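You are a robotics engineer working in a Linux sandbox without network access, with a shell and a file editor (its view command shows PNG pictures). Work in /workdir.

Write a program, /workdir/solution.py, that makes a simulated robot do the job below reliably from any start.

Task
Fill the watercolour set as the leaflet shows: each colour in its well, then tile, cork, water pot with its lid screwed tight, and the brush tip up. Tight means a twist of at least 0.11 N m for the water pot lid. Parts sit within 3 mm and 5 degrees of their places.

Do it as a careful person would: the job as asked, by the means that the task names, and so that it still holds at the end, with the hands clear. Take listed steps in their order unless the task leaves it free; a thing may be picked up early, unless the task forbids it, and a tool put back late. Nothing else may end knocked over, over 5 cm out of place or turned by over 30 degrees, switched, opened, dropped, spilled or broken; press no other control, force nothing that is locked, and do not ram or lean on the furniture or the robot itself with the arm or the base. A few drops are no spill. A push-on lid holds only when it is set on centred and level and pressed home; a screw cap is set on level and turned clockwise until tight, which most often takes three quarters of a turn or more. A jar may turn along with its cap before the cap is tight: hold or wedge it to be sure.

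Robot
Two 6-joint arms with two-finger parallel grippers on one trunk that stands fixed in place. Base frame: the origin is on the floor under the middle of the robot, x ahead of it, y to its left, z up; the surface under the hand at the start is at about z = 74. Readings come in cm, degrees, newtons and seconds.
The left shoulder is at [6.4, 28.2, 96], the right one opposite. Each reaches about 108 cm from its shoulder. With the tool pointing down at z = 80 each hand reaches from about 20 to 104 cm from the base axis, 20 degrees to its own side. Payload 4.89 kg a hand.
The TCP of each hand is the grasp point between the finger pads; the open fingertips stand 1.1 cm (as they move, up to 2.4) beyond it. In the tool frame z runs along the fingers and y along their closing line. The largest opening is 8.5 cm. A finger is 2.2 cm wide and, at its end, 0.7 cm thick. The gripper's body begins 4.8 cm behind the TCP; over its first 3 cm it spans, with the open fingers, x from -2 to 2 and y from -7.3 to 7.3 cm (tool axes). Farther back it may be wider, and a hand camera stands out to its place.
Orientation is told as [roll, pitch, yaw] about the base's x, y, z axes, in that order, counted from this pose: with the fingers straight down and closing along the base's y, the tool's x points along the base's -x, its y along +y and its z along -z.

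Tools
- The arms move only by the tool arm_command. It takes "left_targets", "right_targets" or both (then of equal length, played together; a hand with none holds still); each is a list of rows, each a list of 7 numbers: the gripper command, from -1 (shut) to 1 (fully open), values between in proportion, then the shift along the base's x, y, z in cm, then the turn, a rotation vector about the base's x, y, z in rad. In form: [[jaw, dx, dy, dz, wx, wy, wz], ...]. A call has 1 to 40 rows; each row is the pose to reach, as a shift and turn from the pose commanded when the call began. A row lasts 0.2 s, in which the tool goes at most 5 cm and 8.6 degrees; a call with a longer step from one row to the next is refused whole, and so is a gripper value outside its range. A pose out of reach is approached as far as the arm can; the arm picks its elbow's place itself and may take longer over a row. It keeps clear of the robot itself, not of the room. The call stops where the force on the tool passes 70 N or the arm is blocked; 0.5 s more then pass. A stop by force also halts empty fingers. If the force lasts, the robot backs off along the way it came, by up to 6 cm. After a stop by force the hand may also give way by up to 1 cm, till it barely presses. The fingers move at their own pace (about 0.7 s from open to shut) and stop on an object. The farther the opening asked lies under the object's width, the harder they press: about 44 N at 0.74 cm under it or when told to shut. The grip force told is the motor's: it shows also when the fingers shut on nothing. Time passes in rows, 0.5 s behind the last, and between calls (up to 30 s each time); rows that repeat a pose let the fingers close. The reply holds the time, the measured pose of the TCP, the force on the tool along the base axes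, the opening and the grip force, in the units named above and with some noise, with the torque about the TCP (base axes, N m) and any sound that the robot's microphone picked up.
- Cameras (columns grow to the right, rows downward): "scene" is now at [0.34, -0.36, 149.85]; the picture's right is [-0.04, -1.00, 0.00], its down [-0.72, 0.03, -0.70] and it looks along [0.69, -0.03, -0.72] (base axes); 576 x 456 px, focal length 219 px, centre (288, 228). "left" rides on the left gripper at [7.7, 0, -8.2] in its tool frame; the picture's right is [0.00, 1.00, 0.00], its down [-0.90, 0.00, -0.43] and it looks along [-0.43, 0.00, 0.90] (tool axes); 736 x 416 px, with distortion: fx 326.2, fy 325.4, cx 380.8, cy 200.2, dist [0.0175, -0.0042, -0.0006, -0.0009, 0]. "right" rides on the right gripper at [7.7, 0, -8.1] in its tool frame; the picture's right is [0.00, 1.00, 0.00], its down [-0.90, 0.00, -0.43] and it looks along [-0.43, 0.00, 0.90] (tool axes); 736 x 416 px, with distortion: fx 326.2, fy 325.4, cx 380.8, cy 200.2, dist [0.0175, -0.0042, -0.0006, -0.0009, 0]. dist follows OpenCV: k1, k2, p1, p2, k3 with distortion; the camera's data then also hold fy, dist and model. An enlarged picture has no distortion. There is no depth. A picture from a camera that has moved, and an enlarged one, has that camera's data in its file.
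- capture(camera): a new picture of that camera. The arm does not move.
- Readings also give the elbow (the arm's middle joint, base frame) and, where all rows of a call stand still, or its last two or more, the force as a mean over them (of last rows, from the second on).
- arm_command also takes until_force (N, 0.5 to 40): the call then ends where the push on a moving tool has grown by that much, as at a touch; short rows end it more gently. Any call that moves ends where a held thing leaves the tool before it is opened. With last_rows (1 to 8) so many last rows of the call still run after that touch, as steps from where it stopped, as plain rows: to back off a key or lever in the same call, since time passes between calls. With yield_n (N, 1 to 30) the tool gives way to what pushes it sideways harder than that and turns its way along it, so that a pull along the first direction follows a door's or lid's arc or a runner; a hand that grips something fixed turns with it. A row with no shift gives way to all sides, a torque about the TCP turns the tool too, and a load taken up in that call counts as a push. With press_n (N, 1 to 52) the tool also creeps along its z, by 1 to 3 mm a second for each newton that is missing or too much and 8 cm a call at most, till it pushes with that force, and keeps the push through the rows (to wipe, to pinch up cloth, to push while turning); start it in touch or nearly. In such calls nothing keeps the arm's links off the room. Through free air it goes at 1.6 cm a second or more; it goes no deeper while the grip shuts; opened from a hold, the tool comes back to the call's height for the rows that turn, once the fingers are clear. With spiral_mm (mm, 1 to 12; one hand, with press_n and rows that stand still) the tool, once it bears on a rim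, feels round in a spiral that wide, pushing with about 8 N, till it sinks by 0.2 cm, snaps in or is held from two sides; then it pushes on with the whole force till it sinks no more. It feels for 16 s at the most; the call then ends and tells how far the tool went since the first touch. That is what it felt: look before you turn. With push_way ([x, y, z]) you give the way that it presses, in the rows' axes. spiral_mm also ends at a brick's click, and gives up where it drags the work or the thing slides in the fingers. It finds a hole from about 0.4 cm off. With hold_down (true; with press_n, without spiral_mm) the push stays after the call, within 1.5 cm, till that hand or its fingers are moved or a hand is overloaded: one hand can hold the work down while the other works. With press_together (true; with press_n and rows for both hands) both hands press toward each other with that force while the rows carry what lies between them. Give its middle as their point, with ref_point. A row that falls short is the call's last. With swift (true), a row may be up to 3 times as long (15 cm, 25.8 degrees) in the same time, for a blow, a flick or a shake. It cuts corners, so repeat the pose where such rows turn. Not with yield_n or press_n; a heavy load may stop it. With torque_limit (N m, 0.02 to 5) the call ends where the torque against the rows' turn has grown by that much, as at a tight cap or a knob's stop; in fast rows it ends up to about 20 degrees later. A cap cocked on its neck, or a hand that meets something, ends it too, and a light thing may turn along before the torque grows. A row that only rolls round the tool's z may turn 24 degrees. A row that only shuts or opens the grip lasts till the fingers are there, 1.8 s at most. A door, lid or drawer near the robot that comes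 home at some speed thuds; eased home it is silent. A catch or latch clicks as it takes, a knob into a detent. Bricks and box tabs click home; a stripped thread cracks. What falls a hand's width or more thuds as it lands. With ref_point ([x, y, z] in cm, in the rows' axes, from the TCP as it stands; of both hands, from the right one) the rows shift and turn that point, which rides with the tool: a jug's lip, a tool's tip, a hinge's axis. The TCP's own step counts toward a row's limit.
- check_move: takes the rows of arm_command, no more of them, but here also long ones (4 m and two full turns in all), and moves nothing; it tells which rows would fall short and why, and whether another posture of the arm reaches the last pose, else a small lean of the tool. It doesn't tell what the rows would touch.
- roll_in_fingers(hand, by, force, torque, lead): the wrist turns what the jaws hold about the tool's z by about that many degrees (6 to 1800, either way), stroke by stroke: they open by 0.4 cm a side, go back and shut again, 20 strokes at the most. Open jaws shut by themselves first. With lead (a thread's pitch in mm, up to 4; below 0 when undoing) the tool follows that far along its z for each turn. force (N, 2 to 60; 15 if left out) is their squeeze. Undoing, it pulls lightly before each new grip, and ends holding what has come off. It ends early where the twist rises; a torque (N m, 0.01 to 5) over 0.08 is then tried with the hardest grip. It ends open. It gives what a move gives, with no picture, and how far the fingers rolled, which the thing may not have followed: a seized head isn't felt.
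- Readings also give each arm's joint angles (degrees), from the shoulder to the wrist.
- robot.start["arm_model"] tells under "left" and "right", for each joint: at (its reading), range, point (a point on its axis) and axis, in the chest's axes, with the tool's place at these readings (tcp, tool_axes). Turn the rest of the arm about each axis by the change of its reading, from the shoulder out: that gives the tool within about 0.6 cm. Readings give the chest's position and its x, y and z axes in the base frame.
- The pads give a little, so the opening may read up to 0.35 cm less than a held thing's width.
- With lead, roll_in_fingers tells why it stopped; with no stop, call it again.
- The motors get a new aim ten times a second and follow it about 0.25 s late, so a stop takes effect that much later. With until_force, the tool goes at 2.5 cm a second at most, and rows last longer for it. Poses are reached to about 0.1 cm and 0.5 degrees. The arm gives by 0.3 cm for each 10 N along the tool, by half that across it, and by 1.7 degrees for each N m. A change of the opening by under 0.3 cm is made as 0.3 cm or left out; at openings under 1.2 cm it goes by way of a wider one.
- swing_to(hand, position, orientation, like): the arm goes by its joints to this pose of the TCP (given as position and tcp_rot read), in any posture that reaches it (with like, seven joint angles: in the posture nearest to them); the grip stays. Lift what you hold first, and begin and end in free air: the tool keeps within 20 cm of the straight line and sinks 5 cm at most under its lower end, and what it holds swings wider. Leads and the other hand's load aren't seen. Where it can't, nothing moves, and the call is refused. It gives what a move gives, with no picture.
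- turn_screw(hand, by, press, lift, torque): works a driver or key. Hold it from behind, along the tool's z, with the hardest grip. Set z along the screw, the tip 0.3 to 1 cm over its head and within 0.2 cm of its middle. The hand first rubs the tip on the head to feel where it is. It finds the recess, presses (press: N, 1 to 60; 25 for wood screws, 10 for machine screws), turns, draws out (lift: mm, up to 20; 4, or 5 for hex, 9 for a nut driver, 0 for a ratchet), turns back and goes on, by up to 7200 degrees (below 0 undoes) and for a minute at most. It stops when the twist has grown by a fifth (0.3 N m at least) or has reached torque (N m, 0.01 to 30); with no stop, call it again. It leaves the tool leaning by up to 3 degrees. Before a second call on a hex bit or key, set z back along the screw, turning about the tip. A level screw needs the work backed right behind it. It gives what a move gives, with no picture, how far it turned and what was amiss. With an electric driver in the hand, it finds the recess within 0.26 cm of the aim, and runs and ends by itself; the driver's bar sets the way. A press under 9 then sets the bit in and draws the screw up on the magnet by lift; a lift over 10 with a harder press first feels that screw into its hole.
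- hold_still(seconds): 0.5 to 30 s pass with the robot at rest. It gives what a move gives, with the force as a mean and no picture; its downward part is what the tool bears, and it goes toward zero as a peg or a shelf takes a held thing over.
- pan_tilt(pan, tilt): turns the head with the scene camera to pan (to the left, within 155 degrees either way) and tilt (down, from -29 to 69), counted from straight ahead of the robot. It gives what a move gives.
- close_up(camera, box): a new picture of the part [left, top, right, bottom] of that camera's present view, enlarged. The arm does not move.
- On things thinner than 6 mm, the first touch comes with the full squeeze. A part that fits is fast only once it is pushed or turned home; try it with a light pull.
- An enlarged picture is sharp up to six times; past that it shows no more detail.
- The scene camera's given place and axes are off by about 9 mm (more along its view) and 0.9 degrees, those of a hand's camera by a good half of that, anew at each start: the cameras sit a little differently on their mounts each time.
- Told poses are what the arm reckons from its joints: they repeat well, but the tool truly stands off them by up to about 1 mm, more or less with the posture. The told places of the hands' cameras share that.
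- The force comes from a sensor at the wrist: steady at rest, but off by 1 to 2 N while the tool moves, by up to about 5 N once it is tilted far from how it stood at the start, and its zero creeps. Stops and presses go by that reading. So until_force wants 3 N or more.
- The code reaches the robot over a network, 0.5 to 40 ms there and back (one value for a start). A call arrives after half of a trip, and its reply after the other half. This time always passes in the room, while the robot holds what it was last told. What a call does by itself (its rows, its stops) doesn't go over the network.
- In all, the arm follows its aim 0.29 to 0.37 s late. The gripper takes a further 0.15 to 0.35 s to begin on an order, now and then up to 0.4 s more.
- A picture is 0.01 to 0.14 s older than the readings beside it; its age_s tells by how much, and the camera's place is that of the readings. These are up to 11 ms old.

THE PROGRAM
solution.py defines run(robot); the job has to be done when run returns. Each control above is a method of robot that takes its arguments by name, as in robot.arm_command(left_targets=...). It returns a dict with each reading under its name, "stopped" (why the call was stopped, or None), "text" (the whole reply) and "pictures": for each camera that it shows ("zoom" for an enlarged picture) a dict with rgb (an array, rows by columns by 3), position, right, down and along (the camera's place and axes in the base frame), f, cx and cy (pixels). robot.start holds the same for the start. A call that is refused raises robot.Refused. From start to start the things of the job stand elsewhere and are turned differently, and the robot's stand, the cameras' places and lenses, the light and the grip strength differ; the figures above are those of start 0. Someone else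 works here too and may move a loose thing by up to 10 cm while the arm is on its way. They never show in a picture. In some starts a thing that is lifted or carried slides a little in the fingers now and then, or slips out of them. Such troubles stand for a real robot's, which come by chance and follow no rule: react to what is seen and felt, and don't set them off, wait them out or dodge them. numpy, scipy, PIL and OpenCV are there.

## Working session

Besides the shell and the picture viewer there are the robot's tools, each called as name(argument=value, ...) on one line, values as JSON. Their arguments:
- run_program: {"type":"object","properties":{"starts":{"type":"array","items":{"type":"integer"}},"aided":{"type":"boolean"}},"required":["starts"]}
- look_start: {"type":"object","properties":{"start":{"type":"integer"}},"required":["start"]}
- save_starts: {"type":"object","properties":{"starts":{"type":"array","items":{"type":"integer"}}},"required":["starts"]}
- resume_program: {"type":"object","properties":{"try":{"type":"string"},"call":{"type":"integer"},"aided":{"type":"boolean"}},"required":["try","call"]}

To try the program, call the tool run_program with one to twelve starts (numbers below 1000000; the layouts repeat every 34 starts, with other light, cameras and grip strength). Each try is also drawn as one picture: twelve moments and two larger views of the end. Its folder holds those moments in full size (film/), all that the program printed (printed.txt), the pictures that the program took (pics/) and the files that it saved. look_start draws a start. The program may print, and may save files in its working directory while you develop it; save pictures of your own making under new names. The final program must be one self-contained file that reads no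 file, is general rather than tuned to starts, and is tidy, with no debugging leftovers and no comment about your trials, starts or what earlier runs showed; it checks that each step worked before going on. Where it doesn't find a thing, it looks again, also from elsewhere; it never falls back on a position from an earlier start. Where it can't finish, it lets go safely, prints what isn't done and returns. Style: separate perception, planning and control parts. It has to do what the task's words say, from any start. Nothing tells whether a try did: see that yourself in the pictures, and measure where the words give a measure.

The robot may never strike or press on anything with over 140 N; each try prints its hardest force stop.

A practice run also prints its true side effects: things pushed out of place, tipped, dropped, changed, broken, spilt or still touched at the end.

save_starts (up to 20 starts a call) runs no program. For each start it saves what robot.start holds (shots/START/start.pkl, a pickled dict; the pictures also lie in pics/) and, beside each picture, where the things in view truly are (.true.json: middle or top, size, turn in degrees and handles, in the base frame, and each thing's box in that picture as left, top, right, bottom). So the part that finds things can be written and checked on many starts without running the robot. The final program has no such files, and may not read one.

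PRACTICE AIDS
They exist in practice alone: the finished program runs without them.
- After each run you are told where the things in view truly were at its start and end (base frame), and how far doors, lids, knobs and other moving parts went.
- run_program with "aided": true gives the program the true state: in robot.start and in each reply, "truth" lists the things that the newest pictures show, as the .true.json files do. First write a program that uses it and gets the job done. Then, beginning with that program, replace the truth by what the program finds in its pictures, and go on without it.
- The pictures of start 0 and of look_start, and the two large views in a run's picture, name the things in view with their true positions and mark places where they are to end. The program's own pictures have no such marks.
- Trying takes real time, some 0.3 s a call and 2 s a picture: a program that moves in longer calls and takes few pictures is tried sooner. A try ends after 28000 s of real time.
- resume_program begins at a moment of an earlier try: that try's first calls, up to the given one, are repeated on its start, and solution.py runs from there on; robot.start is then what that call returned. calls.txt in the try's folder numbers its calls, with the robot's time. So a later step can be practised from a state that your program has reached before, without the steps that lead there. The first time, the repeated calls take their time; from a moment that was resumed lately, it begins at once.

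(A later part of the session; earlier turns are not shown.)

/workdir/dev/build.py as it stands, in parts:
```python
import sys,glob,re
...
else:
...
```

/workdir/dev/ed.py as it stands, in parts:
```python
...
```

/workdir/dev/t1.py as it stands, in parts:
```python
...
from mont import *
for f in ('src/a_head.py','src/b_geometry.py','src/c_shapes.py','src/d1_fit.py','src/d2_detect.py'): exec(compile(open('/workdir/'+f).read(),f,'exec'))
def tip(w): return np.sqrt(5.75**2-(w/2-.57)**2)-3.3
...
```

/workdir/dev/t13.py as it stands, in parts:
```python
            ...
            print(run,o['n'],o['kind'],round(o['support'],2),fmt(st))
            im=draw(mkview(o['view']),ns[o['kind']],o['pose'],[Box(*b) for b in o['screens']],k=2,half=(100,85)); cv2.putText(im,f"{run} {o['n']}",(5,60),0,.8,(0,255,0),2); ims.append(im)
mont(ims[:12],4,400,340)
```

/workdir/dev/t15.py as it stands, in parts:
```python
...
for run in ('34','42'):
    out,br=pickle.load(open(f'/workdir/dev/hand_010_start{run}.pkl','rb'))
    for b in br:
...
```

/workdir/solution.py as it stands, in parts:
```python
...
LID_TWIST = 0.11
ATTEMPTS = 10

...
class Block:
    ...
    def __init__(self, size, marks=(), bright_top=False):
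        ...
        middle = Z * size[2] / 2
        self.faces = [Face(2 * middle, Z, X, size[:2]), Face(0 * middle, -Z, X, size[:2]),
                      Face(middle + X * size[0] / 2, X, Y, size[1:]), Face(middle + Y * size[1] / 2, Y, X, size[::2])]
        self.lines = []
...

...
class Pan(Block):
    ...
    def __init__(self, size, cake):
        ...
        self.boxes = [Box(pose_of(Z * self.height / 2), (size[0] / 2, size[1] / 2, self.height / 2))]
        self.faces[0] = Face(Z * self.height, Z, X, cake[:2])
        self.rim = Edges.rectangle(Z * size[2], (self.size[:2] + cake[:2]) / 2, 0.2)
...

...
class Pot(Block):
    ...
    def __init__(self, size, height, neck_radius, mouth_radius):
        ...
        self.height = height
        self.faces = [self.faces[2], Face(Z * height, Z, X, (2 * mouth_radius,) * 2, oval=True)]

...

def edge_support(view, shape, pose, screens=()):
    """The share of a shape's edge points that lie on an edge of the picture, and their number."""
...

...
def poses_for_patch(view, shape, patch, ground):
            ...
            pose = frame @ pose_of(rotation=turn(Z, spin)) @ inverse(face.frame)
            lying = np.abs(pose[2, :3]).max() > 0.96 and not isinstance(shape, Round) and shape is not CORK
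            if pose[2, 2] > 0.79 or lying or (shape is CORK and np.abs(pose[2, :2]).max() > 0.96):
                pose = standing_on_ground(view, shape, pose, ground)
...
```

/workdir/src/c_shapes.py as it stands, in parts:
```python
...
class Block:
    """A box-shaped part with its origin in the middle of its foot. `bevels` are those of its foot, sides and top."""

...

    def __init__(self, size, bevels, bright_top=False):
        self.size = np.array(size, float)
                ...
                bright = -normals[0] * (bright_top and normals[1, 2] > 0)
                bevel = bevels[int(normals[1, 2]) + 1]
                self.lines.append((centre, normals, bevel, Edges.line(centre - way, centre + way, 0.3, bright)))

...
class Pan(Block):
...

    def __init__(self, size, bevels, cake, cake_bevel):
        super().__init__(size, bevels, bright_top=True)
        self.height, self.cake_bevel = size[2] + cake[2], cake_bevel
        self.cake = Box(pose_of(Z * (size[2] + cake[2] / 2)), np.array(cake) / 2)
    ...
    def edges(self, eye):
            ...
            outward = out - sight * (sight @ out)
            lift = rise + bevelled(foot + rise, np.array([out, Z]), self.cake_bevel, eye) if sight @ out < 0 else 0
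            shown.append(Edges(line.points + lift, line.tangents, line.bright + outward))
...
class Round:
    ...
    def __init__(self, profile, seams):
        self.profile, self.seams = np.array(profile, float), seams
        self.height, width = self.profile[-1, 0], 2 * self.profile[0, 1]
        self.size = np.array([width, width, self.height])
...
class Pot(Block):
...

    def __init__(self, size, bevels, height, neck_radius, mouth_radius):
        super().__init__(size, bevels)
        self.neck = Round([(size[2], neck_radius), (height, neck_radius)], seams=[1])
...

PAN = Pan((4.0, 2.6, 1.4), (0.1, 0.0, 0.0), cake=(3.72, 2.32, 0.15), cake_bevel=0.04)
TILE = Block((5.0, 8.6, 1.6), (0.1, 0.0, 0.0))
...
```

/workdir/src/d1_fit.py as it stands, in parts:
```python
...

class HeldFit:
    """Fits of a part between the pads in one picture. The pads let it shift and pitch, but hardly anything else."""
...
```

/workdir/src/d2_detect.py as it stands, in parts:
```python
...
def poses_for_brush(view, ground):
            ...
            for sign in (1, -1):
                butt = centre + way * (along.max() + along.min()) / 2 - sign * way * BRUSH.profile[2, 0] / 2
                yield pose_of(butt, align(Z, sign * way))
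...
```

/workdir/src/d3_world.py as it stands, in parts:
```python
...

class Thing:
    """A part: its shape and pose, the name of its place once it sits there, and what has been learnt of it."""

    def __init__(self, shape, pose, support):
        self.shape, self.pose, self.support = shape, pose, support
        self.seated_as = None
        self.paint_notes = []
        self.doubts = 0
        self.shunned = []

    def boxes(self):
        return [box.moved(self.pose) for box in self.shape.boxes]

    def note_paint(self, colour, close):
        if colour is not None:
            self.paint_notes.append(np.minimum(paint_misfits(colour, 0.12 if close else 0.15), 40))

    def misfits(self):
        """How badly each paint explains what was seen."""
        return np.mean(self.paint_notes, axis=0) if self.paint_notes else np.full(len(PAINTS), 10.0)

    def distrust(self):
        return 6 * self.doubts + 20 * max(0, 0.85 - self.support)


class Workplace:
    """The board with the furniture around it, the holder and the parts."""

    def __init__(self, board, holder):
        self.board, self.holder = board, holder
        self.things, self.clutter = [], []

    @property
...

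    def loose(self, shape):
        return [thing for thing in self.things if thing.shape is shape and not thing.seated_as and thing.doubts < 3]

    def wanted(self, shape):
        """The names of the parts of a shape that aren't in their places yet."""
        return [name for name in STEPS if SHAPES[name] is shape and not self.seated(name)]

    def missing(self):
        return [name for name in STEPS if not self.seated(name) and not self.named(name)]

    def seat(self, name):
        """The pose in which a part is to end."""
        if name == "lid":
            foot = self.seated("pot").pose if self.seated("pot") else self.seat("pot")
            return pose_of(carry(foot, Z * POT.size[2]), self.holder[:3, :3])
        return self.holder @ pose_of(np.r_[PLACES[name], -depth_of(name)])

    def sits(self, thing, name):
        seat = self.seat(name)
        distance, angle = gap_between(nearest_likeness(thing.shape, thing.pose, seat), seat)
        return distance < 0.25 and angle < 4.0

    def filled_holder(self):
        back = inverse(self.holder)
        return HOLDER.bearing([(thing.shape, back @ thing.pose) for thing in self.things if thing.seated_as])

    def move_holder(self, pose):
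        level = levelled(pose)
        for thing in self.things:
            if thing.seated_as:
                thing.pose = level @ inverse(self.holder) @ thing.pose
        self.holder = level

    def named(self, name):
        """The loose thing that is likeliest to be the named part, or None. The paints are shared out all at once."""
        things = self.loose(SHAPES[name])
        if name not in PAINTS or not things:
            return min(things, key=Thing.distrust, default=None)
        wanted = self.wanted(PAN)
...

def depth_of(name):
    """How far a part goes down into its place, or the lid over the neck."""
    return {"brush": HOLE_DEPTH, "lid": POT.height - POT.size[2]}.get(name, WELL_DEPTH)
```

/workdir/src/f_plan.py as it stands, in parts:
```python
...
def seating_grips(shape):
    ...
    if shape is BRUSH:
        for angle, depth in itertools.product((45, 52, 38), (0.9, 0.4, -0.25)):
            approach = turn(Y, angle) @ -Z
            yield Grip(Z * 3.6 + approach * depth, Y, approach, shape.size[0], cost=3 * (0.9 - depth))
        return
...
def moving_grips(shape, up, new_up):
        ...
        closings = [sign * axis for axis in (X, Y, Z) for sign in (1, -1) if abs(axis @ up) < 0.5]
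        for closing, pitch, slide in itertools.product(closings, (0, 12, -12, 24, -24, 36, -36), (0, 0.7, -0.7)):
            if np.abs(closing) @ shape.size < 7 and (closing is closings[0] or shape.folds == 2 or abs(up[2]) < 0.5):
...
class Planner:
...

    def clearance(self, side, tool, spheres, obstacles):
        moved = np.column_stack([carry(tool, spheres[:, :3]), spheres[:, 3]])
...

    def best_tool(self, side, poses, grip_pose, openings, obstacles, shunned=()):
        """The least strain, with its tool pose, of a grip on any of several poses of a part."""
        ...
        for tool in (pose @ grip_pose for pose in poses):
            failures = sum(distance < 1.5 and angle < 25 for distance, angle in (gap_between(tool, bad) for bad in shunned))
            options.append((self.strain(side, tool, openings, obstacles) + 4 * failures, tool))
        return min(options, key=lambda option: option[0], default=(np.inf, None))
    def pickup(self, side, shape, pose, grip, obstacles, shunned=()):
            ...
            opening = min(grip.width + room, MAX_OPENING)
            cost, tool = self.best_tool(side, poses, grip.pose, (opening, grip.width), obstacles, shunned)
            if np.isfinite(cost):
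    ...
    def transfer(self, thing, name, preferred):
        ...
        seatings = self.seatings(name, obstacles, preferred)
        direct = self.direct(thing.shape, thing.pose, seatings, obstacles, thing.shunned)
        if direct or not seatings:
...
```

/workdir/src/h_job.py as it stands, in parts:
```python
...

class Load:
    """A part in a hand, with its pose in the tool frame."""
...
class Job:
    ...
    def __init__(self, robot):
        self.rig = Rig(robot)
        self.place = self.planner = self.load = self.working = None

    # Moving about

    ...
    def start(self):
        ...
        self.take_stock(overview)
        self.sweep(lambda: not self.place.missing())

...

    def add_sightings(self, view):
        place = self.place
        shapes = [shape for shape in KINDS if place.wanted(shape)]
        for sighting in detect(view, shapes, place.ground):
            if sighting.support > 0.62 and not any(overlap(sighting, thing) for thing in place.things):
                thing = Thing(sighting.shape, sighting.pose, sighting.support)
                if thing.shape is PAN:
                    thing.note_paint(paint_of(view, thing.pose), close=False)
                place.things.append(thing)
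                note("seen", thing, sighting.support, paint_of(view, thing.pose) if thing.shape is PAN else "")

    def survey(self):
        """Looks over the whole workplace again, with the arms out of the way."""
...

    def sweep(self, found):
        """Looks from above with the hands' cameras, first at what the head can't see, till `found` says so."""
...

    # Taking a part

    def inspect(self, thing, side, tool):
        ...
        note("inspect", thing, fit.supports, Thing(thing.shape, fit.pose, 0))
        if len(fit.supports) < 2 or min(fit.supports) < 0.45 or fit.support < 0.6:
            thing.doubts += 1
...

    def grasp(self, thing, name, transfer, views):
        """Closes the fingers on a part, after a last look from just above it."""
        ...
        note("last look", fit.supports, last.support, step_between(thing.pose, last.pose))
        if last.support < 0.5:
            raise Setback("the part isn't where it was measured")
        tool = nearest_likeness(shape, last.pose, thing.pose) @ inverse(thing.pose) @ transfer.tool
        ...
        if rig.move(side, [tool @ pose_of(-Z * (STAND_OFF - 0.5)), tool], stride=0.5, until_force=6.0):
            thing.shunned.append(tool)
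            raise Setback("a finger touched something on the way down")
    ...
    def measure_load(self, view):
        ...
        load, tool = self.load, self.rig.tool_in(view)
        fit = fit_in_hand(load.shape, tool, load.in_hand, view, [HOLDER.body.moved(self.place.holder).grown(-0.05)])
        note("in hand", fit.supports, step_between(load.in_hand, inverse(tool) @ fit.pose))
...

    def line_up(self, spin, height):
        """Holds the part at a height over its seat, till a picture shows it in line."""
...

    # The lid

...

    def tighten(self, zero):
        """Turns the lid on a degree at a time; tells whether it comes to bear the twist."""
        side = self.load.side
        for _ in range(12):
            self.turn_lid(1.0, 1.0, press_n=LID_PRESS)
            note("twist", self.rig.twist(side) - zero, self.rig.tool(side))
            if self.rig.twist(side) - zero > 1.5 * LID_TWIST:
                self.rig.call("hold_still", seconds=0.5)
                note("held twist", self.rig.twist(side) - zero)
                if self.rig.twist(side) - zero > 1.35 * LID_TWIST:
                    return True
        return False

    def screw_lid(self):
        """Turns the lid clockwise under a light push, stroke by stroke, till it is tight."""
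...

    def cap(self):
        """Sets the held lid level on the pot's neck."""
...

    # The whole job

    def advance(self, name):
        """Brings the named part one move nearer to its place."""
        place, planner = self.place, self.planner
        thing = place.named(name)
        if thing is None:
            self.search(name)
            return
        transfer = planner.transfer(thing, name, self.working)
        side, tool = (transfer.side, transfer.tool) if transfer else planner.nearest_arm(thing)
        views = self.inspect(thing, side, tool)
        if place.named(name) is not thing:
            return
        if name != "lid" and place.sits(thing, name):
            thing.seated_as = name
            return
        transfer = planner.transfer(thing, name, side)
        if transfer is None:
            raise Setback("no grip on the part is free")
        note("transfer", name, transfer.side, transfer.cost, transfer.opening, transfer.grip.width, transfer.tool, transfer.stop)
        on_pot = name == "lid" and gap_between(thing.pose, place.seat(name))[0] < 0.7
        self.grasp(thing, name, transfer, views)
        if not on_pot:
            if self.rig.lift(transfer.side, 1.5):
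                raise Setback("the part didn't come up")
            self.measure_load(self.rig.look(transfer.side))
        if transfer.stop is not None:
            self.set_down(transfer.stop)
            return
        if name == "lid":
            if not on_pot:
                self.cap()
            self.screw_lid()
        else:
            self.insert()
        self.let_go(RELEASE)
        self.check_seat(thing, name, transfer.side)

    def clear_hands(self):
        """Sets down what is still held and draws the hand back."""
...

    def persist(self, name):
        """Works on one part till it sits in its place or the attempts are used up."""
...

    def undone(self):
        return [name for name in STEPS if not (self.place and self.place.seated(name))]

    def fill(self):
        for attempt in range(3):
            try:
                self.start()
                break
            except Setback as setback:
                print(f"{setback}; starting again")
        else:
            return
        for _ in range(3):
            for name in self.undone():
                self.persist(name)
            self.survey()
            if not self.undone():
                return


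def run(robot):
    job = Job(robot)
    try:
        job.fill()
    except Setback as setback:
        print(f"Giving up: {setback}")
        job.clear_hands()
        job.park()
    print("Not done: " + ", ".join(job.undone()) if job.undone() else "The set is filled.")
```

```bash
cd /workdir && cat > /tmp/e4.py <<'EOF'
exec(open('/workdir/dev/ed.py').read())
sub('c_shapes','''"""A box-shaped part with its origin in the middle of its foot. `bevels` are those of its foot, sides and top."""''','''"""A box-shaped part with its origin in the middle of its bevelled foot."""''')
sub('c_shapes','def __init__(self, size, bevels, bright_top=False):','def __init__(self, size, bevel, bright_top=False):')
sub('c_shapes','''                bevel = bevels[int(normals[1, 2]) + 1]
                self.lines.append((centre, normals, bevel, Edges.line(centre - way, centre + way, 0.3, bright)))''','''                line = Edges.line(centre - way, centre + way, 0.3, bright)
                self.lines.append((centre, normals, bevel if normals[1, 2] < 0 else 0.02, line))''')
sub('c_shapes','''size, bevels, cake, cake_bevel):
        super().__init__(size, bevels, bright_top=True)
        self.height, self.cake_bevel = size[2] + cake[2], cake_bevel''','''size, bevel, cake):
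        super().__init__(size, bevel, bright_top=True)
        self.height = size[2] + cake[2]''')
sub('c_shapes','np.array([out, Z]), self.cake_bevel, eye)','np.array([out, Z]), 0.05, eye)')
sub('c_shapes','''size, bevels, height, neck_radius, mouth_radius):
        super().__init__(size, bevels)''','''size, bevel, height, neck_radius, mouth_radius):
        super().__init__(size, bevel)''')
between('c_shapes','PAN = Pan(','KINDS =','''PAN = Pan((4.0, 2.6, 1.4), 0.1, cake=(3.72, 2.32, 0.14))
TILE = Block((5.0, 8.6, 1.6), 0.1)
CORK = Block((5.0, 3.6, 2.2), 0.18)
POT = Pot((4.6, 4.6, 3.0), 0.14, height=4.1, neck_radius=1.8, mouth_radius=1.54)
LID = Round([(0.05, 2.14), (1.38, 2.14)], seams=[0, 1])
BRUSH = Round([(0, 0.48), (0.15, 0.635), (6.96, 0.635), (7.65, 0.49), (9.45, 0.4), (10.17, 0.45), (11.75, 0.06)],
              seams=[0, 3, 4])
''')
sub('c_shapes','self.profile[-1, 0], 2 * self.profile[0, 1]','self.profile[-1, 0], 2 * self.profile[:, 1].max()')
sub('d2_detect','BRUSH.profile[2, 0] / 2','BRUSH.profile[3, 0] / 2')
EOF
python3 /tmp/e4.py; cat > dev/t14.py <<'EOF'
from lib2 import *
import time
ims=[]
for run in ('34','42'):
    out,br=pickle.load(open(f'/workdir/dev/hand_010_start{run}.pkl','rb'))
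    last=-10
    for o in out:
        shape=ns[o['kind']]; v=mkview(o['view']); tool=o['tool']; sc=[Box(*b) for b in o['screens']]
        first=o['n']>last+8 or (run,o['n'])==('34',419); last=o['n']
        if first: ih=o['in_hand']; print()
        w=abs(ih[1,:3])@shape.size if not isinstance(shape,Round) else shape.size[0]
        H=HeldFit(shape,tool,ih,w,v,sc); t=time.time()
        st=H.fresh() if first else H.near(0*Z,0,.08,Z,(.03,.03,.3))
        others=[H.near(x*X+z*Z,0,.2,Z,(.25,.25,4.)) for x,z in [(0,0)]+[(r*np.cos(a),r*np.sin(a)) for r in (.25,.5) for a in np.arange(6)*np.pi/3+r]]
        def stp(f): return step_between(ih,nearest_likeness(shape,inverse(tool)@f.pose,ih))
        def size(f): return np.abs(v.project(shape.body.moved(nearest_likeness(shape,f.pose,st.pose)).corners())-v.project(shape.body.moved(st.pose).corners())).max()
        fr=max(others,key=lambda f:f.support); s=stp(fr)
        f=fr if fr.support>st.support+.12 else st
        print((f"{run} {o['kind']} " if first else '')+f"{o['n']}:{st.support:.2f}"+(f"/{fr.support:.2f}[{s[0]*10:.1f} {s[2]*10:.1f} {np.degrees(s[4]):.0f}d {size(fr):.0f}px]" if fr.support>st.support+.05 else ''),end=' ')
        ih=nearest_likeness(shape,inverse(tool)@f.pose,ih)
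        if fr.support>st.support+.08:
            im=draw(v,shape,fr.pose,sc,k=2,half=(100,85)); cv2.putText(im,f"{run} {o['n']}",(5,60),0,.8,(0,255,0),2); ims.append(im)
mont(ims[:16],4,400,340)
EOF
cd dev && python3 t14.py
```

```text
34 PAN 46:0.74 48:0.80 50:0.90 
34 PAN 67:0.74 69:0.52/0.92[1.2 2.8 3d 8px] 71:0.94 
34 PAN 86:0.70 88:0.87 90:0.88 
34 PAN 106:0.86 108:0.82 110:0.79 
34 PAN 125:0.90 
34 PAN 150:0.82 152:0.76 154:0.77 
34 PAN 170:0.98 172:0.75 174:0.80 
34 PAN 202:0.72 204:0.92 206:0.78/0.90[0.1 0.6 1d 1px] 
34 PAN 222:0.67/0.77[-0.3 0.5 3d 3px] 224:0.92 226:0.78/0.85[0.7 -0.1 2d 2px] 
34 PAN 242:0.84 244:0.37/0.84[1.6 3.0 2d 10px] 246:0.87 
34 PAN 262:0.81 264:0.77 266:0.77 
34 PAN 281:0.70/0.77[0.0 0.5 2d 2px] 283:0.64/0.75[0.5 0.1 3d 4px] 285:0.73/0.93[2.2 -2.3 1d 3px] 
34 TILE 301:0.91 303:0.95 305:0.98 
34 CORK 320:0.92 322:0.85/0.90[-0.2 0.3 -1d 1px] 324:0.83/0.92[-0.3 -0.0 -1d 1px] 
34 POT 340:0.86 342:0.84 344:0.84 
34 LID 359:0.82/0.87[-0.3 0.0 -2d 2px] 361:0.51/0.89[0.0 -2.5 -3d 6px] 363:0.85 367:0.87 
34 LID 389:0.89 391:0.84 393:0.81 397:0.78/0.87[0.7 -0.8 2d 2px] 
34 LID 419:0.86 421:0.74/0.79[-0.3 0.3 -2d 1px] 423:0.71/0.81[-0.4 0.4 -2d 1px] 
34 BRUSH 455:0.57/0.79[-0.3 -0.3 -1d 13px] 457:0.79 459:0.78 463:0.78 465:0.75 467:0.73 
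34 BRUSH 491:0.91 493:0.93 495:0.91 
42 PAN 49:0.65/0.79[-1.2 0.7 1d 3px] 51:0.79 53:0.79 
42 PAN 231:0.10/0.97[-1.7 0.1 3d 6px] 234:1.00 
42 PAN 247:0.75 249:0.69/0.77[-0.0 0.6 1d 2px] 251:0.76 
42 PAN 266:0.94 268:0.88 270:0.88 
42 PAN 285:0.77 287:0.85 289:0.83 
42 PAN 304:0.82 306:0.76 308:0.76 
42 PAN 484:0.81 486:0.75 488:0.81 492:0.79 494:0.81 498:0.80 500:0.83 504:0.79 507:0.70 
42 PAN 532:0.88 534:0.81 536:0.83 
42 PAN 552:0.91 554:0.79 556:0.79 
42 PAN 573:0.91 575:0.80/0.89[0.2 0.6 1d 2px] 577:0.81/0.88[0.3 0.6 2d 2px] 
42 PAN 592:0.68/0.76[-0.2 0.9 2d 2px] 594:0.71/0.82[-0.3 1.4 1d 2px] 596:0.72/0.80[-0.1 1.1 1d 2px] 
42 PAN 611:0.63/0.70[0.9 -1.2 5d 3px] 613:0.83 615:0.73 
42 PAN 642:0.75 644:0.76 646:0.68 648:0.69/0.83[0.8 -2.1 -1d 2px] 650:0.65/0.74[-1.3 2.7 2d 3px] 652:0.68/0.79[-0.9 2.8 3d 3px] 
42 PAN 679:0.80 681:0.66 683:0.69 
42 TILE 700:0.76/0.85[0.9 -0.3 -1d 3px] 
```

View /workdir/pics/m.png

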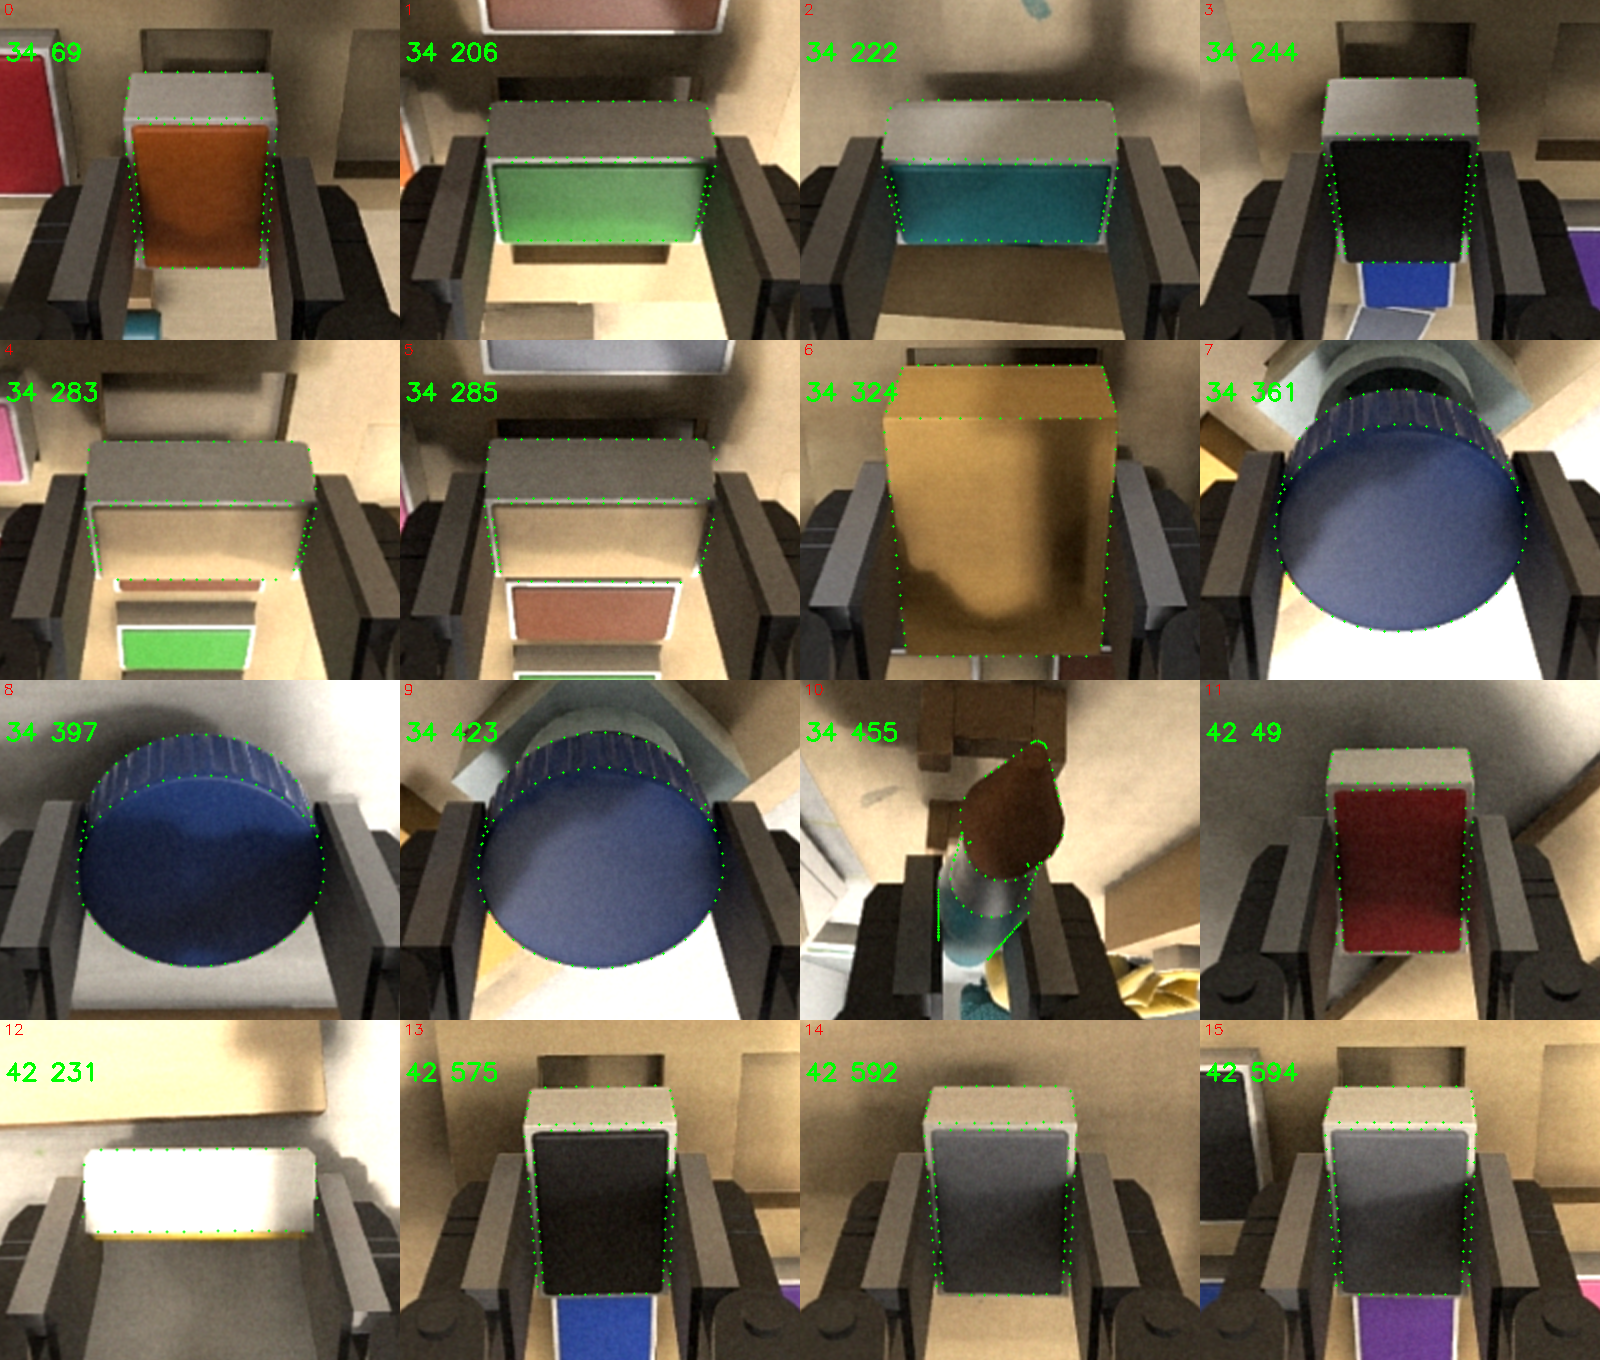

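```bash
cd /workdir && cat > /tmp/e5.py <<'EOF'
exec(open('/workdir/dev/ed.py').read())
between('d1_fit','class HeldFit:','def edge_support(','''def fit_in_hand(shape, tool, in_hand, pads, view, screens):
    """The pose of a held part. It is taken to sit as before, unless it has plainly slid or pitched between the pads."""
    pivot = tool @ pose_of(pads)

    def fitted(x, z, pitch, reach, spreads):
        guess = pivot @ pose_of((x, 0, z), turn(Y, pitch)) @ inverse(pivot) @ tool @ in_hand
        change = np.kron(np.eye(2), tool[:3, :3].T)
        change[:3, 3:] = tool[:3, :3].T @ np.cross(np.eye(3), (pivot - guess)[:3, 3]).T
        change /= np.r_[spreads[0], 0.06, spreads[1], np.radians([0.5, spreads[2], 0.5])][:, None]
        return fit_pose(shape, guess, [view], reach, change.T @ change, screens)

    steady = fitted(0, 0, 0, 0.13, (0.1, 0.03, 0.4))
    if steady.support > 0.85:
        return steady
    slides = [(0, 0)] + [turn(Z, angle + 120 * length)[:2, 0] * length for length in (0.25, 0.5) for angle in range(0, 360, 60)]
    others = [(0.0, fitted(x, z, 0, 0.2, (0.25, 0.25, 4.0))) for x, z in slides]
    if max(steady.support, *(fit.support for _, fit in others)) < 0.62:
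        others += [(0.1, fitted(x, z, pitch, 0.35, (0.4, 0.4, 8.0)))
                   for x, z, pitch in itertools.product((0, -0.7, 0.7), (0, 0.7), (0, -12, 12, -25, 25))]
    outline = view.edges_of(shape, steady.pose, screens).points

    def merit(option):
        penalty, fit = option
        motion = nearest_likeness(shape, fit.pose, steady.pose) @ inverse(steady.pose)
        pixels = np.abs(view.project(carry(motion, outline)) - view.project(outline)).max(initial=0)
        return fit.support - penalty - (0.12 if pixels > 4 else 0.25)

    best = max(others, key=merit)
    return best[1] if merit(best) > steady.support else steady


''')
# shapes: which ways up a part is told apart
sub('c_shapes','''        self.faces = [Face(2 * middle, Z, X, size[:2]), Face(0 * middle, -Z, X, size[:2]),
                      Face(middle + X * size[0] / 2, X, Y, size[1:]), Face(middle + Y * size[1] / 2, Y, X, size[::2])]''','''        self.faces = [Face(2 * middle, Z, X, size[:2]), Face(middle + X * size[0] / 2, X, Y, size[1:]),
                      Face(middle + Y * size[1] / 2, Y, X, size[::2])]''')
sub('c_shapes','''        self.faces[0] = Face(Z * self.height, Z, X, cake[:2])''','''        self.faces = [Face(Z * self.height, Z, X, cake[:2]), Face(0 * Z, -Z, X, size[:2])] + self.faces[1:]''')
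sub('c_shapes','self.faces = [self.faces[2], Face(','self.faces = [self.faces[1], Face(')
sub('d2_detect','''            lying = np.abs(pose[2, :3]).max() > 0.96 and not isinstance(shape, Round) and shape is not CORK
            if pose[2, 2] > 0.79 or lying or (shape is CORK and np.abs(pose[2, :2]).max() > 0.96):''','''            if pose[2, 2] > 0.79 or np.abs(pose[2, :2]).max() > 0.96 or (shape is PAN and pose[2, 2] < -0.9):''')
between('d3_world','class Thing:','class Workplace:','''class Thing:
    """A part: its shape and pose, the name of its place once it sits there, and what has been learnt of it."""

    def __init__(self, shape, pose, support):
        self.shape, self.pose, self.support = shape, pose, support
        self.seated_as = None
        self.paint_notes = []
        self.doubts = 0

    def boxes(self):
        return [box.moved(self.pose) for box in self.shape.boxes]

    def note_paint(self, view, close):
        colour = paint_of(view, self.pose) if self.shape is PAN else None
        if colour is not None:
            self.paint_notes.append(np.minimum(paint_misfits(colour, 0.12 if close else 0.15), 40))

    def misfit(self, name):
        """How badly the named paint explains what was seen."""
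        if name not in PAINTS:
            return 0.0
        return np.mean(self.paint_notes, axis=0)[list(PAINTS).index(name)] if self.paint_notes else 10.0

    def distrust(self):
        """How likely it is that a mere pattern of edges was taken for a part."""
        toppled = self.shape is not BRUSH and self.pose[2, 2] < 0.75
        return 5 * self.doubts + 30 * max(0, 0.9 - self.support) + 3 * toppled


''')
sub('d3_world','''    """The board with the furniture around it, the holder and the parts."""
''','''    """The board with the furniture around it, the holder and the parts; also the sightings and grips that failed."""
''')
sub('d3_world','self.things, self.clutter = [], []','self.things, self.clutter = [], []\n        self.refuted, self.shunned = [], []')
between('d3_world','    def loose(self, shape):','    def seat(self, name):','''    def wanted(self, shape):
        """The names of the parts of a shape that aren't in their places yet."""
        return [name for name in STEPS if SHAPES[name] is shape and not self.seated(name)]

    def naming(self):
        """The loose thing that is likeliest to be each wanted part. The paints are shared out all at once."""
        found = {}
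        for shape in KINDS:
            names = self.wanted(shape)
            things = [thing for thing in self.things if thing.shape is shape and not thing.seated_as]
            costs = np.reshape([thing.misfit(name) + thing.distrust() for thing in things for name in names],
                               (len(things), len(names)))
            found.update((names[column], things[row]) for row, column in zip(*linear_sum_assignment(costs)))
        return found

    def knows(self, name):
        """Whether a part has been seen somewhere beyond much doubt."""
        thing = self.naming().get(name)
        return self.seated(name) is not None or (thing is not None and thing.doubts < 2)

    def add(self, things):
        """Takes in newly seen things, but keeps no more than the set has parts."""
        for thing in things:
            thing.doubts = sum(other.shape is thing.shape and overlap(thing, other) for other in self.refuted)
            if not any(overlap(thing, other) and (other.seated_as or other.shape is thing.shape) for other in self.things):
                self.things.append(thing)
        likeliest = list(self.naming().values())
        self.things = [thing for thing in self.things if thing.seated_as or thing in likeliest]

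    def refute(self, thing):
        """Forgets a thing that a close look didn't bear out, and remembers where that was."""
        self.things.remove(thing)
        self.refuted.append(thing)

''')
between('d3_world','    def named(self, name):','def depth_of(','\n')
s=open('/workdir/src/d3_world.py').read().replace('\n\n\n\ndef depth_of','\n\n\ndef depth_of'); open('/workdir/src/d3_world.py','w').write(s)
# planner
sub('f_plan','itertools.product((45, 52, 38), (0.9, 0.4, -0.25))','itertools.product((56, 51), (0.9, 0.4, -0.2))')
sub('f_plan','cost=3 * (0.9 - depth))','cost=3 * (0.9 - depth) + (56 - angle) / 3)')
sub('f_plan','''        for closing, pitch, slide in itertools.product(closings, (0, 12, -12, 24, -24, 36, -36), (0, 0.7, -0.7)):''','''        for closing, pitch, slide in itertools.product(closings, range(-55, 56, 11), (0, 0.7, -0.7)):''')
sub('f_plan','''grip_pose, openings, obstacles, shunned=()):''','''grip_pose, openings, obstacles):''')
sub('f_plan','''            failures = sum(distance < 1.5 and angle < 25 for distance, angle in (gap_between(tool, bad) for bad in shunned))
            options.append((self.strain(side, tool, openings, obstacles) + 4 * failures, tool))''','''            strain = self.strain(side, tool, openings, obstacles)
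            gaps = [gap_between(tool, bad) for bad in self.place.shunned] if np.isfinite(strain) else []
            options.append((strain + 4 * sum(distance < 1.5 and angle < 25 for distance, angle in gaps), tool))''')
s=open('/workdir/src/f_plan.py').read()
s=s.replace(', obstacles, shunned=())',', obstacles)').replace(', obstacles, shunned)',', obstacles)').replace(', obstacles, thing.shunned)',', obstacles)')
open('/workdir/src/f_plan.py','w').write(s)
# job
sub('h_job','self.sweep(lambda: not self.place.missing())','self.sweep(STEPS)')
between('h_job','    def add_sightings(self, view):','    def survey(self):','''    def add_sightings(self, view):
        place, things = self.place, []
        for sighting in detect(view, [shape for shape in KINDS if place.wanted(shape)], place.ground):
            things.append(Thing(sighting.shape, sighting.pose, sighting.support))
            things[-1].note_paint(view, close=False)
        place.add(things)
        note("seen", [(name, thing, thing.support, thing.misfit(name)) for name, thing in place.naming().items() if thing in things])
        note("dropped", [(thing, thing.support) for thing in things if not any(overlap(thing, other) for other in place.things)])

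''')
between('h_job','    def sweep(self, found):','    # Taking a part','''    def sweep(self, names):
        """Looks from above with the hands' cameras, first at what the head can't see, till the named parts are found."""
        side_on = turn(Z, 110 * self.setbacks) @ X
        for x, y in SWEEP:
            if all(self.place.knows(name) for name in names):
                return
            point = carry(self.place.board, (x, y, 0))
            options = [(strain + 1.5 * (side != self.working) + 3 * direction @ side_on, side, tool) for side in SIDES
                       for tool, direction, strain in self.planner.viewpoints(side, point, (32,), (12, 28), (-30, 0, 30))]
            if options:
                _, side, tool = min(options, key=lambda option: option[0])
                self.travel(side, tool, MAX_OPENING)
                self.add_sightings(self.rig.look_at(side, Box(pose_of(point), (11, 16, 1))))

''')
sub('h_job','''class Load:''','''SWEEP = ((10, 0), (10, 19), (10, 38), (-8, 38), (-8, 19), (-8, 0), (-8, -19), (10, -19), (10, -38), (-8, -38),
         (-26, -38), (-26, -19), (-26, 0), (-26, 19), (-26, 38))


class Load:''')
sub('h_job','''        self.place = self.planner = self.load = self.working = None
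''','''        self.place = self.planner = self.load = self.working = None
        self.setbacks = 0
''')
between('h_job','''        if len(fit.supports) < 2 or min(fit.supports) < 0.45''','    def grasp(','''        if len(fit.supports) < 2 or min(fit.supports) < 0.3 or fit.support < 0.6 - 0.05 * min(thing.doubts, 3):
            self.place.refute(thing)
            raise Setback("the part isn't where it was seen")
        thing.pose, thing.support = fit.pose, 1.0
        for view in views:
            thing.note_paint(view, close=True)
        note("colours", sorted((round(thing.misfit(name)), name) for name in PAINTS)[:2])
        return views

''')
sub('h_job','''        if last.support < 0.5:
''','''        if last.support < 0.45:
            self.place.shunned.append(transfer.tool)
''')
s=open('/workdir/src/h_job.py').read().replace('thing.shunned.append','self.place.shunned.append'); open('/workdir/src/h_job.py','w').write(s)
sub('h_job','''        fit = fit_in_hand(load.shape, tool, load.in_hand, view, [HOLDER.body.moved(self.place.holder).grown(-0.05)])''','''        holder = HOLDER.body.moved(self.place.holder).grown(-0.05)
        fit = fit_in_hand(load.shape, tool, load.in_hand, Z * (fingertip(load.width) - 0.6), view, [holder])''')
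between('h_job','    def line_up(self','    # The lid','''    def line_up(self, spin):
        """Holds the part over its seat, till a picture shows it nearly in line."""
        height = depth_of(self.load.name) + 1.0
        for _ in range(3):
            goal = self.tool_over_seat(spin, height)
            if gap_between(self.rig.tool(self.load.side), goal)[0] > 2.5:
                self.travel(self.load.side, goal)
            elif self.rig.move(self.load.side, [goal], stride=0.6):
                raise Setback("the part can't be lined up")
            self.sight()
            distance, angle = gap_between(goal, self.tool_over_seat(spin, height))
            if distance < 0.2 and angle < 2.0:
                return

    def lower(self, spin):
        """Lowers the part by touch, feeling for the opening if it meets the rim; tells whether it went in."""
        rig, side, depth = self.rig, self.load.side, depth_of(self.load.name)
        seated = self.tool_over_seat(spin, 0)

        def on_rim():
            return rig.tool(side)[2, 3] - seated[2, 3] > min(0.6 * depth, 0.7)

        way = [shifted(seated, height * Z) for height in (depth + 0.6, -0.3)]
        rig.move(side, way, stride=0.12, settle=1, until_force=4.0)
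        note("down", rig.force(side), step_between(seated, rig.tool(side)))
        self.check_hold()
        if on_rim():
            rig.move(side, [], settle=5, press_n=8.0, spiral_mm=3.0, push_way=[0.0, 0.0, -1.0])
            note("spiral", rig.force(side), step_between(seated, rig.tool(side)))
            self.check_hold()
        return not on_rim()

    def insert(self):
        """Puts the held part into its place, or the lid over the neck."""
        spin = self.planner.seat_for(self.load)
        if spin is None:
            raise Setback("the grip doesn't suit the place")
        for _ in range(3):
            self.line_up(spin)
            if self.lower(spin):
                return
            self.rig.lift(self.load.side, 0.8)
        raise Setback("the part doesn't go into its place")

    def check_seat(self, thing, name, side):
        """Looks whether a part that was let go of sits in its place."""
        place, view = self.place, self.rig.look(side)
        self.measure_holder(view)
        seat = nearest_likeness(thing.shape, place.seat(name), thing.pose)
        screens = place.screens_around(thing)
        held = fit_pose(thing.shape, seat, [view], 0.15, leeway(0.1, 0.3, spin=1.5, rise=0.03), screens)
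        free = fit_pose(thing.shape, seat, [view], 0.5, leeway(0.4, 8.0), screens)
        fit = free if free.support > held.support + 0.15 else held
        thing.pose = nearest_likeness(thing.shape, fit.pose, seat)
        note("seated", name, held.support, free.support, step_between(seat, held.pose), step_between(seat, free.pose))
        if fit.support < 0.6 or not place.sits(thing, name):
            raise Setback("the part doesn't sit in its place")
        thing.seated_as = name

''')
between('h_job','    def tighten(self','    def screw_lid','''    def tighten(self, zero):
        """Turns the lid on a degree at a time, pressing the holder down; tells whether it comes to bear the twist."""
        side = self.load.side
        for _ in range(12):
            self.turn_lid(1.0, 1.0, press_n=3 * LID_PRESS)
            note("twist", self.rig.twist(side) - zero, self.rig.force(side), self.rig.tool(side))
            if self.rig.twist(side) - zero > 1.9 * LID_TWIST:
                break
        self.rig.call("hold_still", seconds=0.5)
        note("held twist", self.rig.twist(side) - zero)
        return self.rig.twist(side) - zero > 1.4 * LID_TWIST

''')
between('h_job','    def cap(self):','    def clear_hands','''    # The whole job

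    def choose(self, name):
        """Finds and measures the named part: the thing, its next move and the pictures. None if it proves another."""
        place, planner = self.place, self.planner
        self.sweep([name])
        thing = place.naming().get(name)
        if thing is None:
            raise Setback("the part isn't in sight")
        transfer = planner.transfer(thing, name, self.working)
        side, tool = (transfer.side, transfer.tool) if transfer else planner.nearest_arm(thing)
        views = self.inspect(thing, side, tool)
        if place.naming().get(name) is not thing:
            return None
        if thing.misfit(name) > 25 + 5 * thing.doubts:
            place.refute(thing)
            raise Setback("the pan doesn't show that paint")
        if name != "lid" and place.sits(thing, name):
            thing.seated_as = name
            return None
        transfer = planner.transfer(thing, name, side)
        if transfer is None:
            raise Setback("no grip on the part is free")
        note("transfer", name, transfer.side, transfer.cost, transfer.opening, transfer.grip.width, transfer.tool, transfer.stop)
        return thing, transfer, views

    def advance(self, name):
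        """Brings the named part one move nearer to its place."""
        choice = self.choose(name)
        if choice is None:
            return
        thing, transfer, views = choice
        on_pot = name == "lid" and gap_between(thing.pose, self.place.seat(name))[0] < 0.7
        self.grasp(thing, name, transfer, views)
        if not on_pot:
            if self.rig.lift(transfer.side, 1.5):
                raise Setback("the part didn't come up")
            if transfer.stop is not None:
                self.set_down(transfer.stop)
                return
            self.insert()
        if name == "lid":
            self.screw_lid()
        self.let_go(RELEASE)
        self.check_seat(thing, name, transfer.side)

''')
between('h_job','    def persist(self','def run(robot)','''    def undone(self):
        return [name for name in STEPS if not (self.place and self.place.seated(name))]

    def prepare(self):
        for _ in range(3):
            try:
                return self.start()
            except Setback as setback:
                print(f"{setback}; starting again")
        raise Setback("the set can't be made out")

    def fill(self):
        """Always works on the first step that isn't done, and looks over the whole set at the end."""
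        self.prepare()
        tries = dict.fromkeys(STEPS, 0)
        while self.undone():
            name = self.undone()[0]
            tries[name] += 1
            if tries[name] > ATTEMPTS:
                raise Setback(f"{name} doesn't get into its place")
            try:
                self.advance(name)
                if not self.undone():
                    self.survey()
            except Setback as setback:
                print(f"{name}: {setback}; looking again")
                self.setbacks += 1
                self.clear_hands()
                self.survey()


''')
sub('a_head','ATTEMPTS = 10','ATTEMPTS = 12')
EOF
python3 /tmp/e5.py && python3 dev/build.py && python3 -c "import ast;ast.parse(open('/workdir/solution.py').read())" && grep -n "named(\|loose(\|misfits()\|missing()" solution.py; python3 -c "
import json;d=json.load(open('/workdir/shots/12/pics/000_scene.true.json'));print(str(d)[:1500])"; grep -ln "true.json" dev/*.py
```

```text
{'time_s': 0.0, 'things': [{'name': 'pan holder', 'centre': [79.6, -22.0, 76.0], 'size': [29.0, 19.0, 2.2], 'yaw': -90.0, 'tilt': 0, 'foot_top_z': [74.9, 77.1], 'box': [242, 195, 328, 244]}, {'name': 'yellow paint pan', 'centre': [66.2, -59.3, 75.3], 'size': [2.6, 4.0, 1.6], 'yaw': -104.0, 'tilt': 15, 'foot_top_z': [74.0, 76.7], 'box': [383, 220, 392, 231]}, {'name': 'orange paint pan', 'centre': [88.8, 18.5, 75.6], 'size': [2.6, 4.0, 1.6], 'yaw': -32.0, 'tilt': 22, 'foot_top_z': [73.9, 77.2], 'box': [169, 217, 182, 224]}, {'name': 'red paint pan', 'centre': [94.8, -62.3, 75.6], 'size': [2.6, 4.0, 1.6], 'yaw': -162.0, 'tilt': 24, 'foot_top_z': [73.9, 77.2]}, {'name': 'pink paint pan', 'centre': [60.5, -16.9, 74.8], 'size': [2.6, 4.0, 1.6], 'yaw': -81.0, 'tilt': 0, 'foot_top_z': [74.0, 75.5], 'box': [277, 253, 289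, 266]}, {'name': 'purple paint pan', 'centre': [73.6, -55.8, 75.7], 'size': [2.6, 4.0, 1.6], 'yaw': -83.0, 'tilt': 0, 'foot_top_z': [74.9, 76.4], 'box': [364, 209, 376, 219]}, {'name': 'blue paint pan', 'centre': [75.0, 20.2, 75.3], 'size': [2.6, 4.0, 1.6], 'yaw': -96.0, 'tilt': 90, 'foot_top_z': [74.0, 76.6], 'box': [166, 241, 173, 254]}, {'name': 'teal paint pan', 'centre': [95.5, -13.3, 75.7], 'size': [2.6, 4.0, 1.6], 'yaw': -104.0, 'tilt': 0, 'foot_top_z': [74.9, 76.4], 'box': [251, 193, 258, 201]}, {'name': 'green paint pan', 'centre': [66.6, -49.2, 75.4], 'size': [2.6, 4.0, 1.6], 'yaw': 75.0, 'tilt': 18, 'foot_top_z': [74.0, 76.8], 'box': [358, 223, 367, 235]},
dev/stats.py
```

```bash
cd /workdir && cat > dev/mc.py <<'EOF'
from lib2 import *
import json,time
rng=np.random.default_rng(int(sys.argv[1])); R=float(sys.argv[2])
def rest(place,shape,xy,yaw,side=False):
    "resting pose at xy, tilted if it straddles the board's edge"
    rot=turn(Z,yaw)@(turn(X,90) if side else np.eye(3))
    loc=carry(inverse(place.board),np.r_[xy,0]); ex=np.abs(loc[:2])-BOARD.body.half[:2]; ax=ex.argmax(); out=place.board[:3,ax]*np.sign(loc[ax])
    half=np.abs(out@rot)@shape.body.half
    if ex[ax]<0: z=place.board[2,3]+sag_of(shape,rot)
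    elif ex[ax]>half or side: z=place.table_height+sag_of(shape,rot)
    else:
        rot=turn(np.cross(Z,out),np.degrees(np.arctan2(.9,half+ex[ax]*0+ (half-ex[ax])*0 if 0 else half+ex[ax])))@rot; z=place.table_height+sag_of(shape,rot)
    return pose_of(np.r_[xy,z]-rot@shape.body.pose[:3,3],rot)
def layout(k):
    st=pickle.load(open(f'/workdir/shots/{k}/start.pkl','rb')); T={}
    for c in ('scene','left','right'):
        for t in json.load(open(f'/workdir/shots/{k}/pics/000_{c}.true.json'))['things']: T[t['name']]=t
    h=T['pan holder']; holder=pose_of((*h['centre'][:2],77.1),turn(Z,h['yaw']+90))
    bh=(h['yaw']+90+90)%180-90
    board=pose_of(holder[:3,3]+turn(Z,bh)@(3.5,0,-2.2),turn(Z,bh)); place=Workplace(board,holder); names={}
    for n,t in T.items():
        key=n.split()[0] if 'paint pan' in n else 'tile' if 'tile' in n else 'cork' if 'cork' in n else 'pot' if n.endswith('pot') else None
        if key in SHAPES:
            sh=SHAPES[key]; yaw=t['yaw']+(90 if abs(t['size'][0]-sh.size[0])>.2 else 0)
            names[key]=Thing(sh,rest(place,sh,t['centre'][:2],yaw,t['tilt']>80),1)
    names['brush']=Thing(BRUSH,board@pose_of((11.8,5.07,1.6),align(Z,-Y)),1)
    place.things=list(names.values())
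    link={s:Linkage(st,s) for s in SIDES}; cams={}
    return place,Planner(link,cams,place),names
def free(place,th):
    o=Obstacles([b for b in place.obstacles(th)[1:] if b.corners()[:,2].max()>75.1]); return o.clearance(load_spheres(th.shape,th.pose))>.1 and place.ground(th.pose[:3,3]) is not None and place.ground(th.pose[:3,3])<76
if __name__=='__main__':
  bad=tot=rel=0
  for k in range(int(sys.argv[3]),34,int(sys.argv[4])):
    place,pl,names=layout(k); t0=time.time(); msg=[]
    if 'pot' in names:
        th=Thing(LID,names['pot'].pose,1); place.things.append(th); names['lid']=th
        while True:
            th.pose=rest(place,LID,carry(place.board,(rng.uniform(-24,15),rng.uniform(-42,42),0))[:2],0)
            if free(place,th): break
    for name in STEPS:
        th=names.get(name)
        if th is None: msg.append(name+'?'); continue
        if R:
            old=th.pose
            for _ in range(50):
                a=rng.uniform(0,360); xy=middle_of(th.shape,old)[:2]+(turn(Z,a)@X)[:2]*rng.uniform(.5*R,R)
                th.pose=rest(place,th.shape,xy,rng.uniform(0,360)) if th.shape is not BRUSH else pose_of(np.r_[xy,place.board[2,3]+.64],turn(Z,rng.uniform(0,360))@align(Z,Y))@pose_of(-Z*5.9)
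                if free(place,th): break
            else: th.pose=old
        tot+=1; p0=th.pose
        for hop in range(4):
            tr=pl.transfer(th,name,None)
            if tr is None or tr.stop is None: break
            th.pose=tr.stop
        rel+=hop>0
        if tr is None or tr.stop is not None:
            bad+=1; m=middle_of(th.shape,p0); near=min(np.linalg.norm(middle_of(o.shape,o.pose)-m) for o in place.things if o is not th)
            msg.append(f"FAIL {name} hop{hop} {fmt(Thing(th.shape,p0,1))} hold{HOLDER.body.moved(place.holder).distance(m):.1f} leaf{place.leaflet().distance(m):.1f} near{near:.1f}")
        th.pose=place.seat(name); th.seated_as=name
    if any('FAIL' in m for m in msg): print(k,round(time.time()-t0),[m for m in msg if 'FAIL' in m],flush=True)
  print('bad',bad,'of',tot,'relays',rel)
EOF
cd dev; time (python3 mc.py 0 0 0 2 > /tmp/a.txt 2>&1 & python3 mc.py 0 0 1 2; wait; cat /tmp/a.txt)
```

```text
1 2 ['FAIL tile hop0 tile(96.90,21.50,75.70 h-20 t0) hold20.5 leaf13.0 near15.2']
25 3 ['FAIL tile hop0 tile(99.70,8.00,75.40 h3 t13) hold18.8 leaf9.0 near16.2']
bad 2 of 289 relays 10
bad 0 of 289 relays 18
real	0m42.385s
user	1m16.917s
sys	0m0.112s
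```

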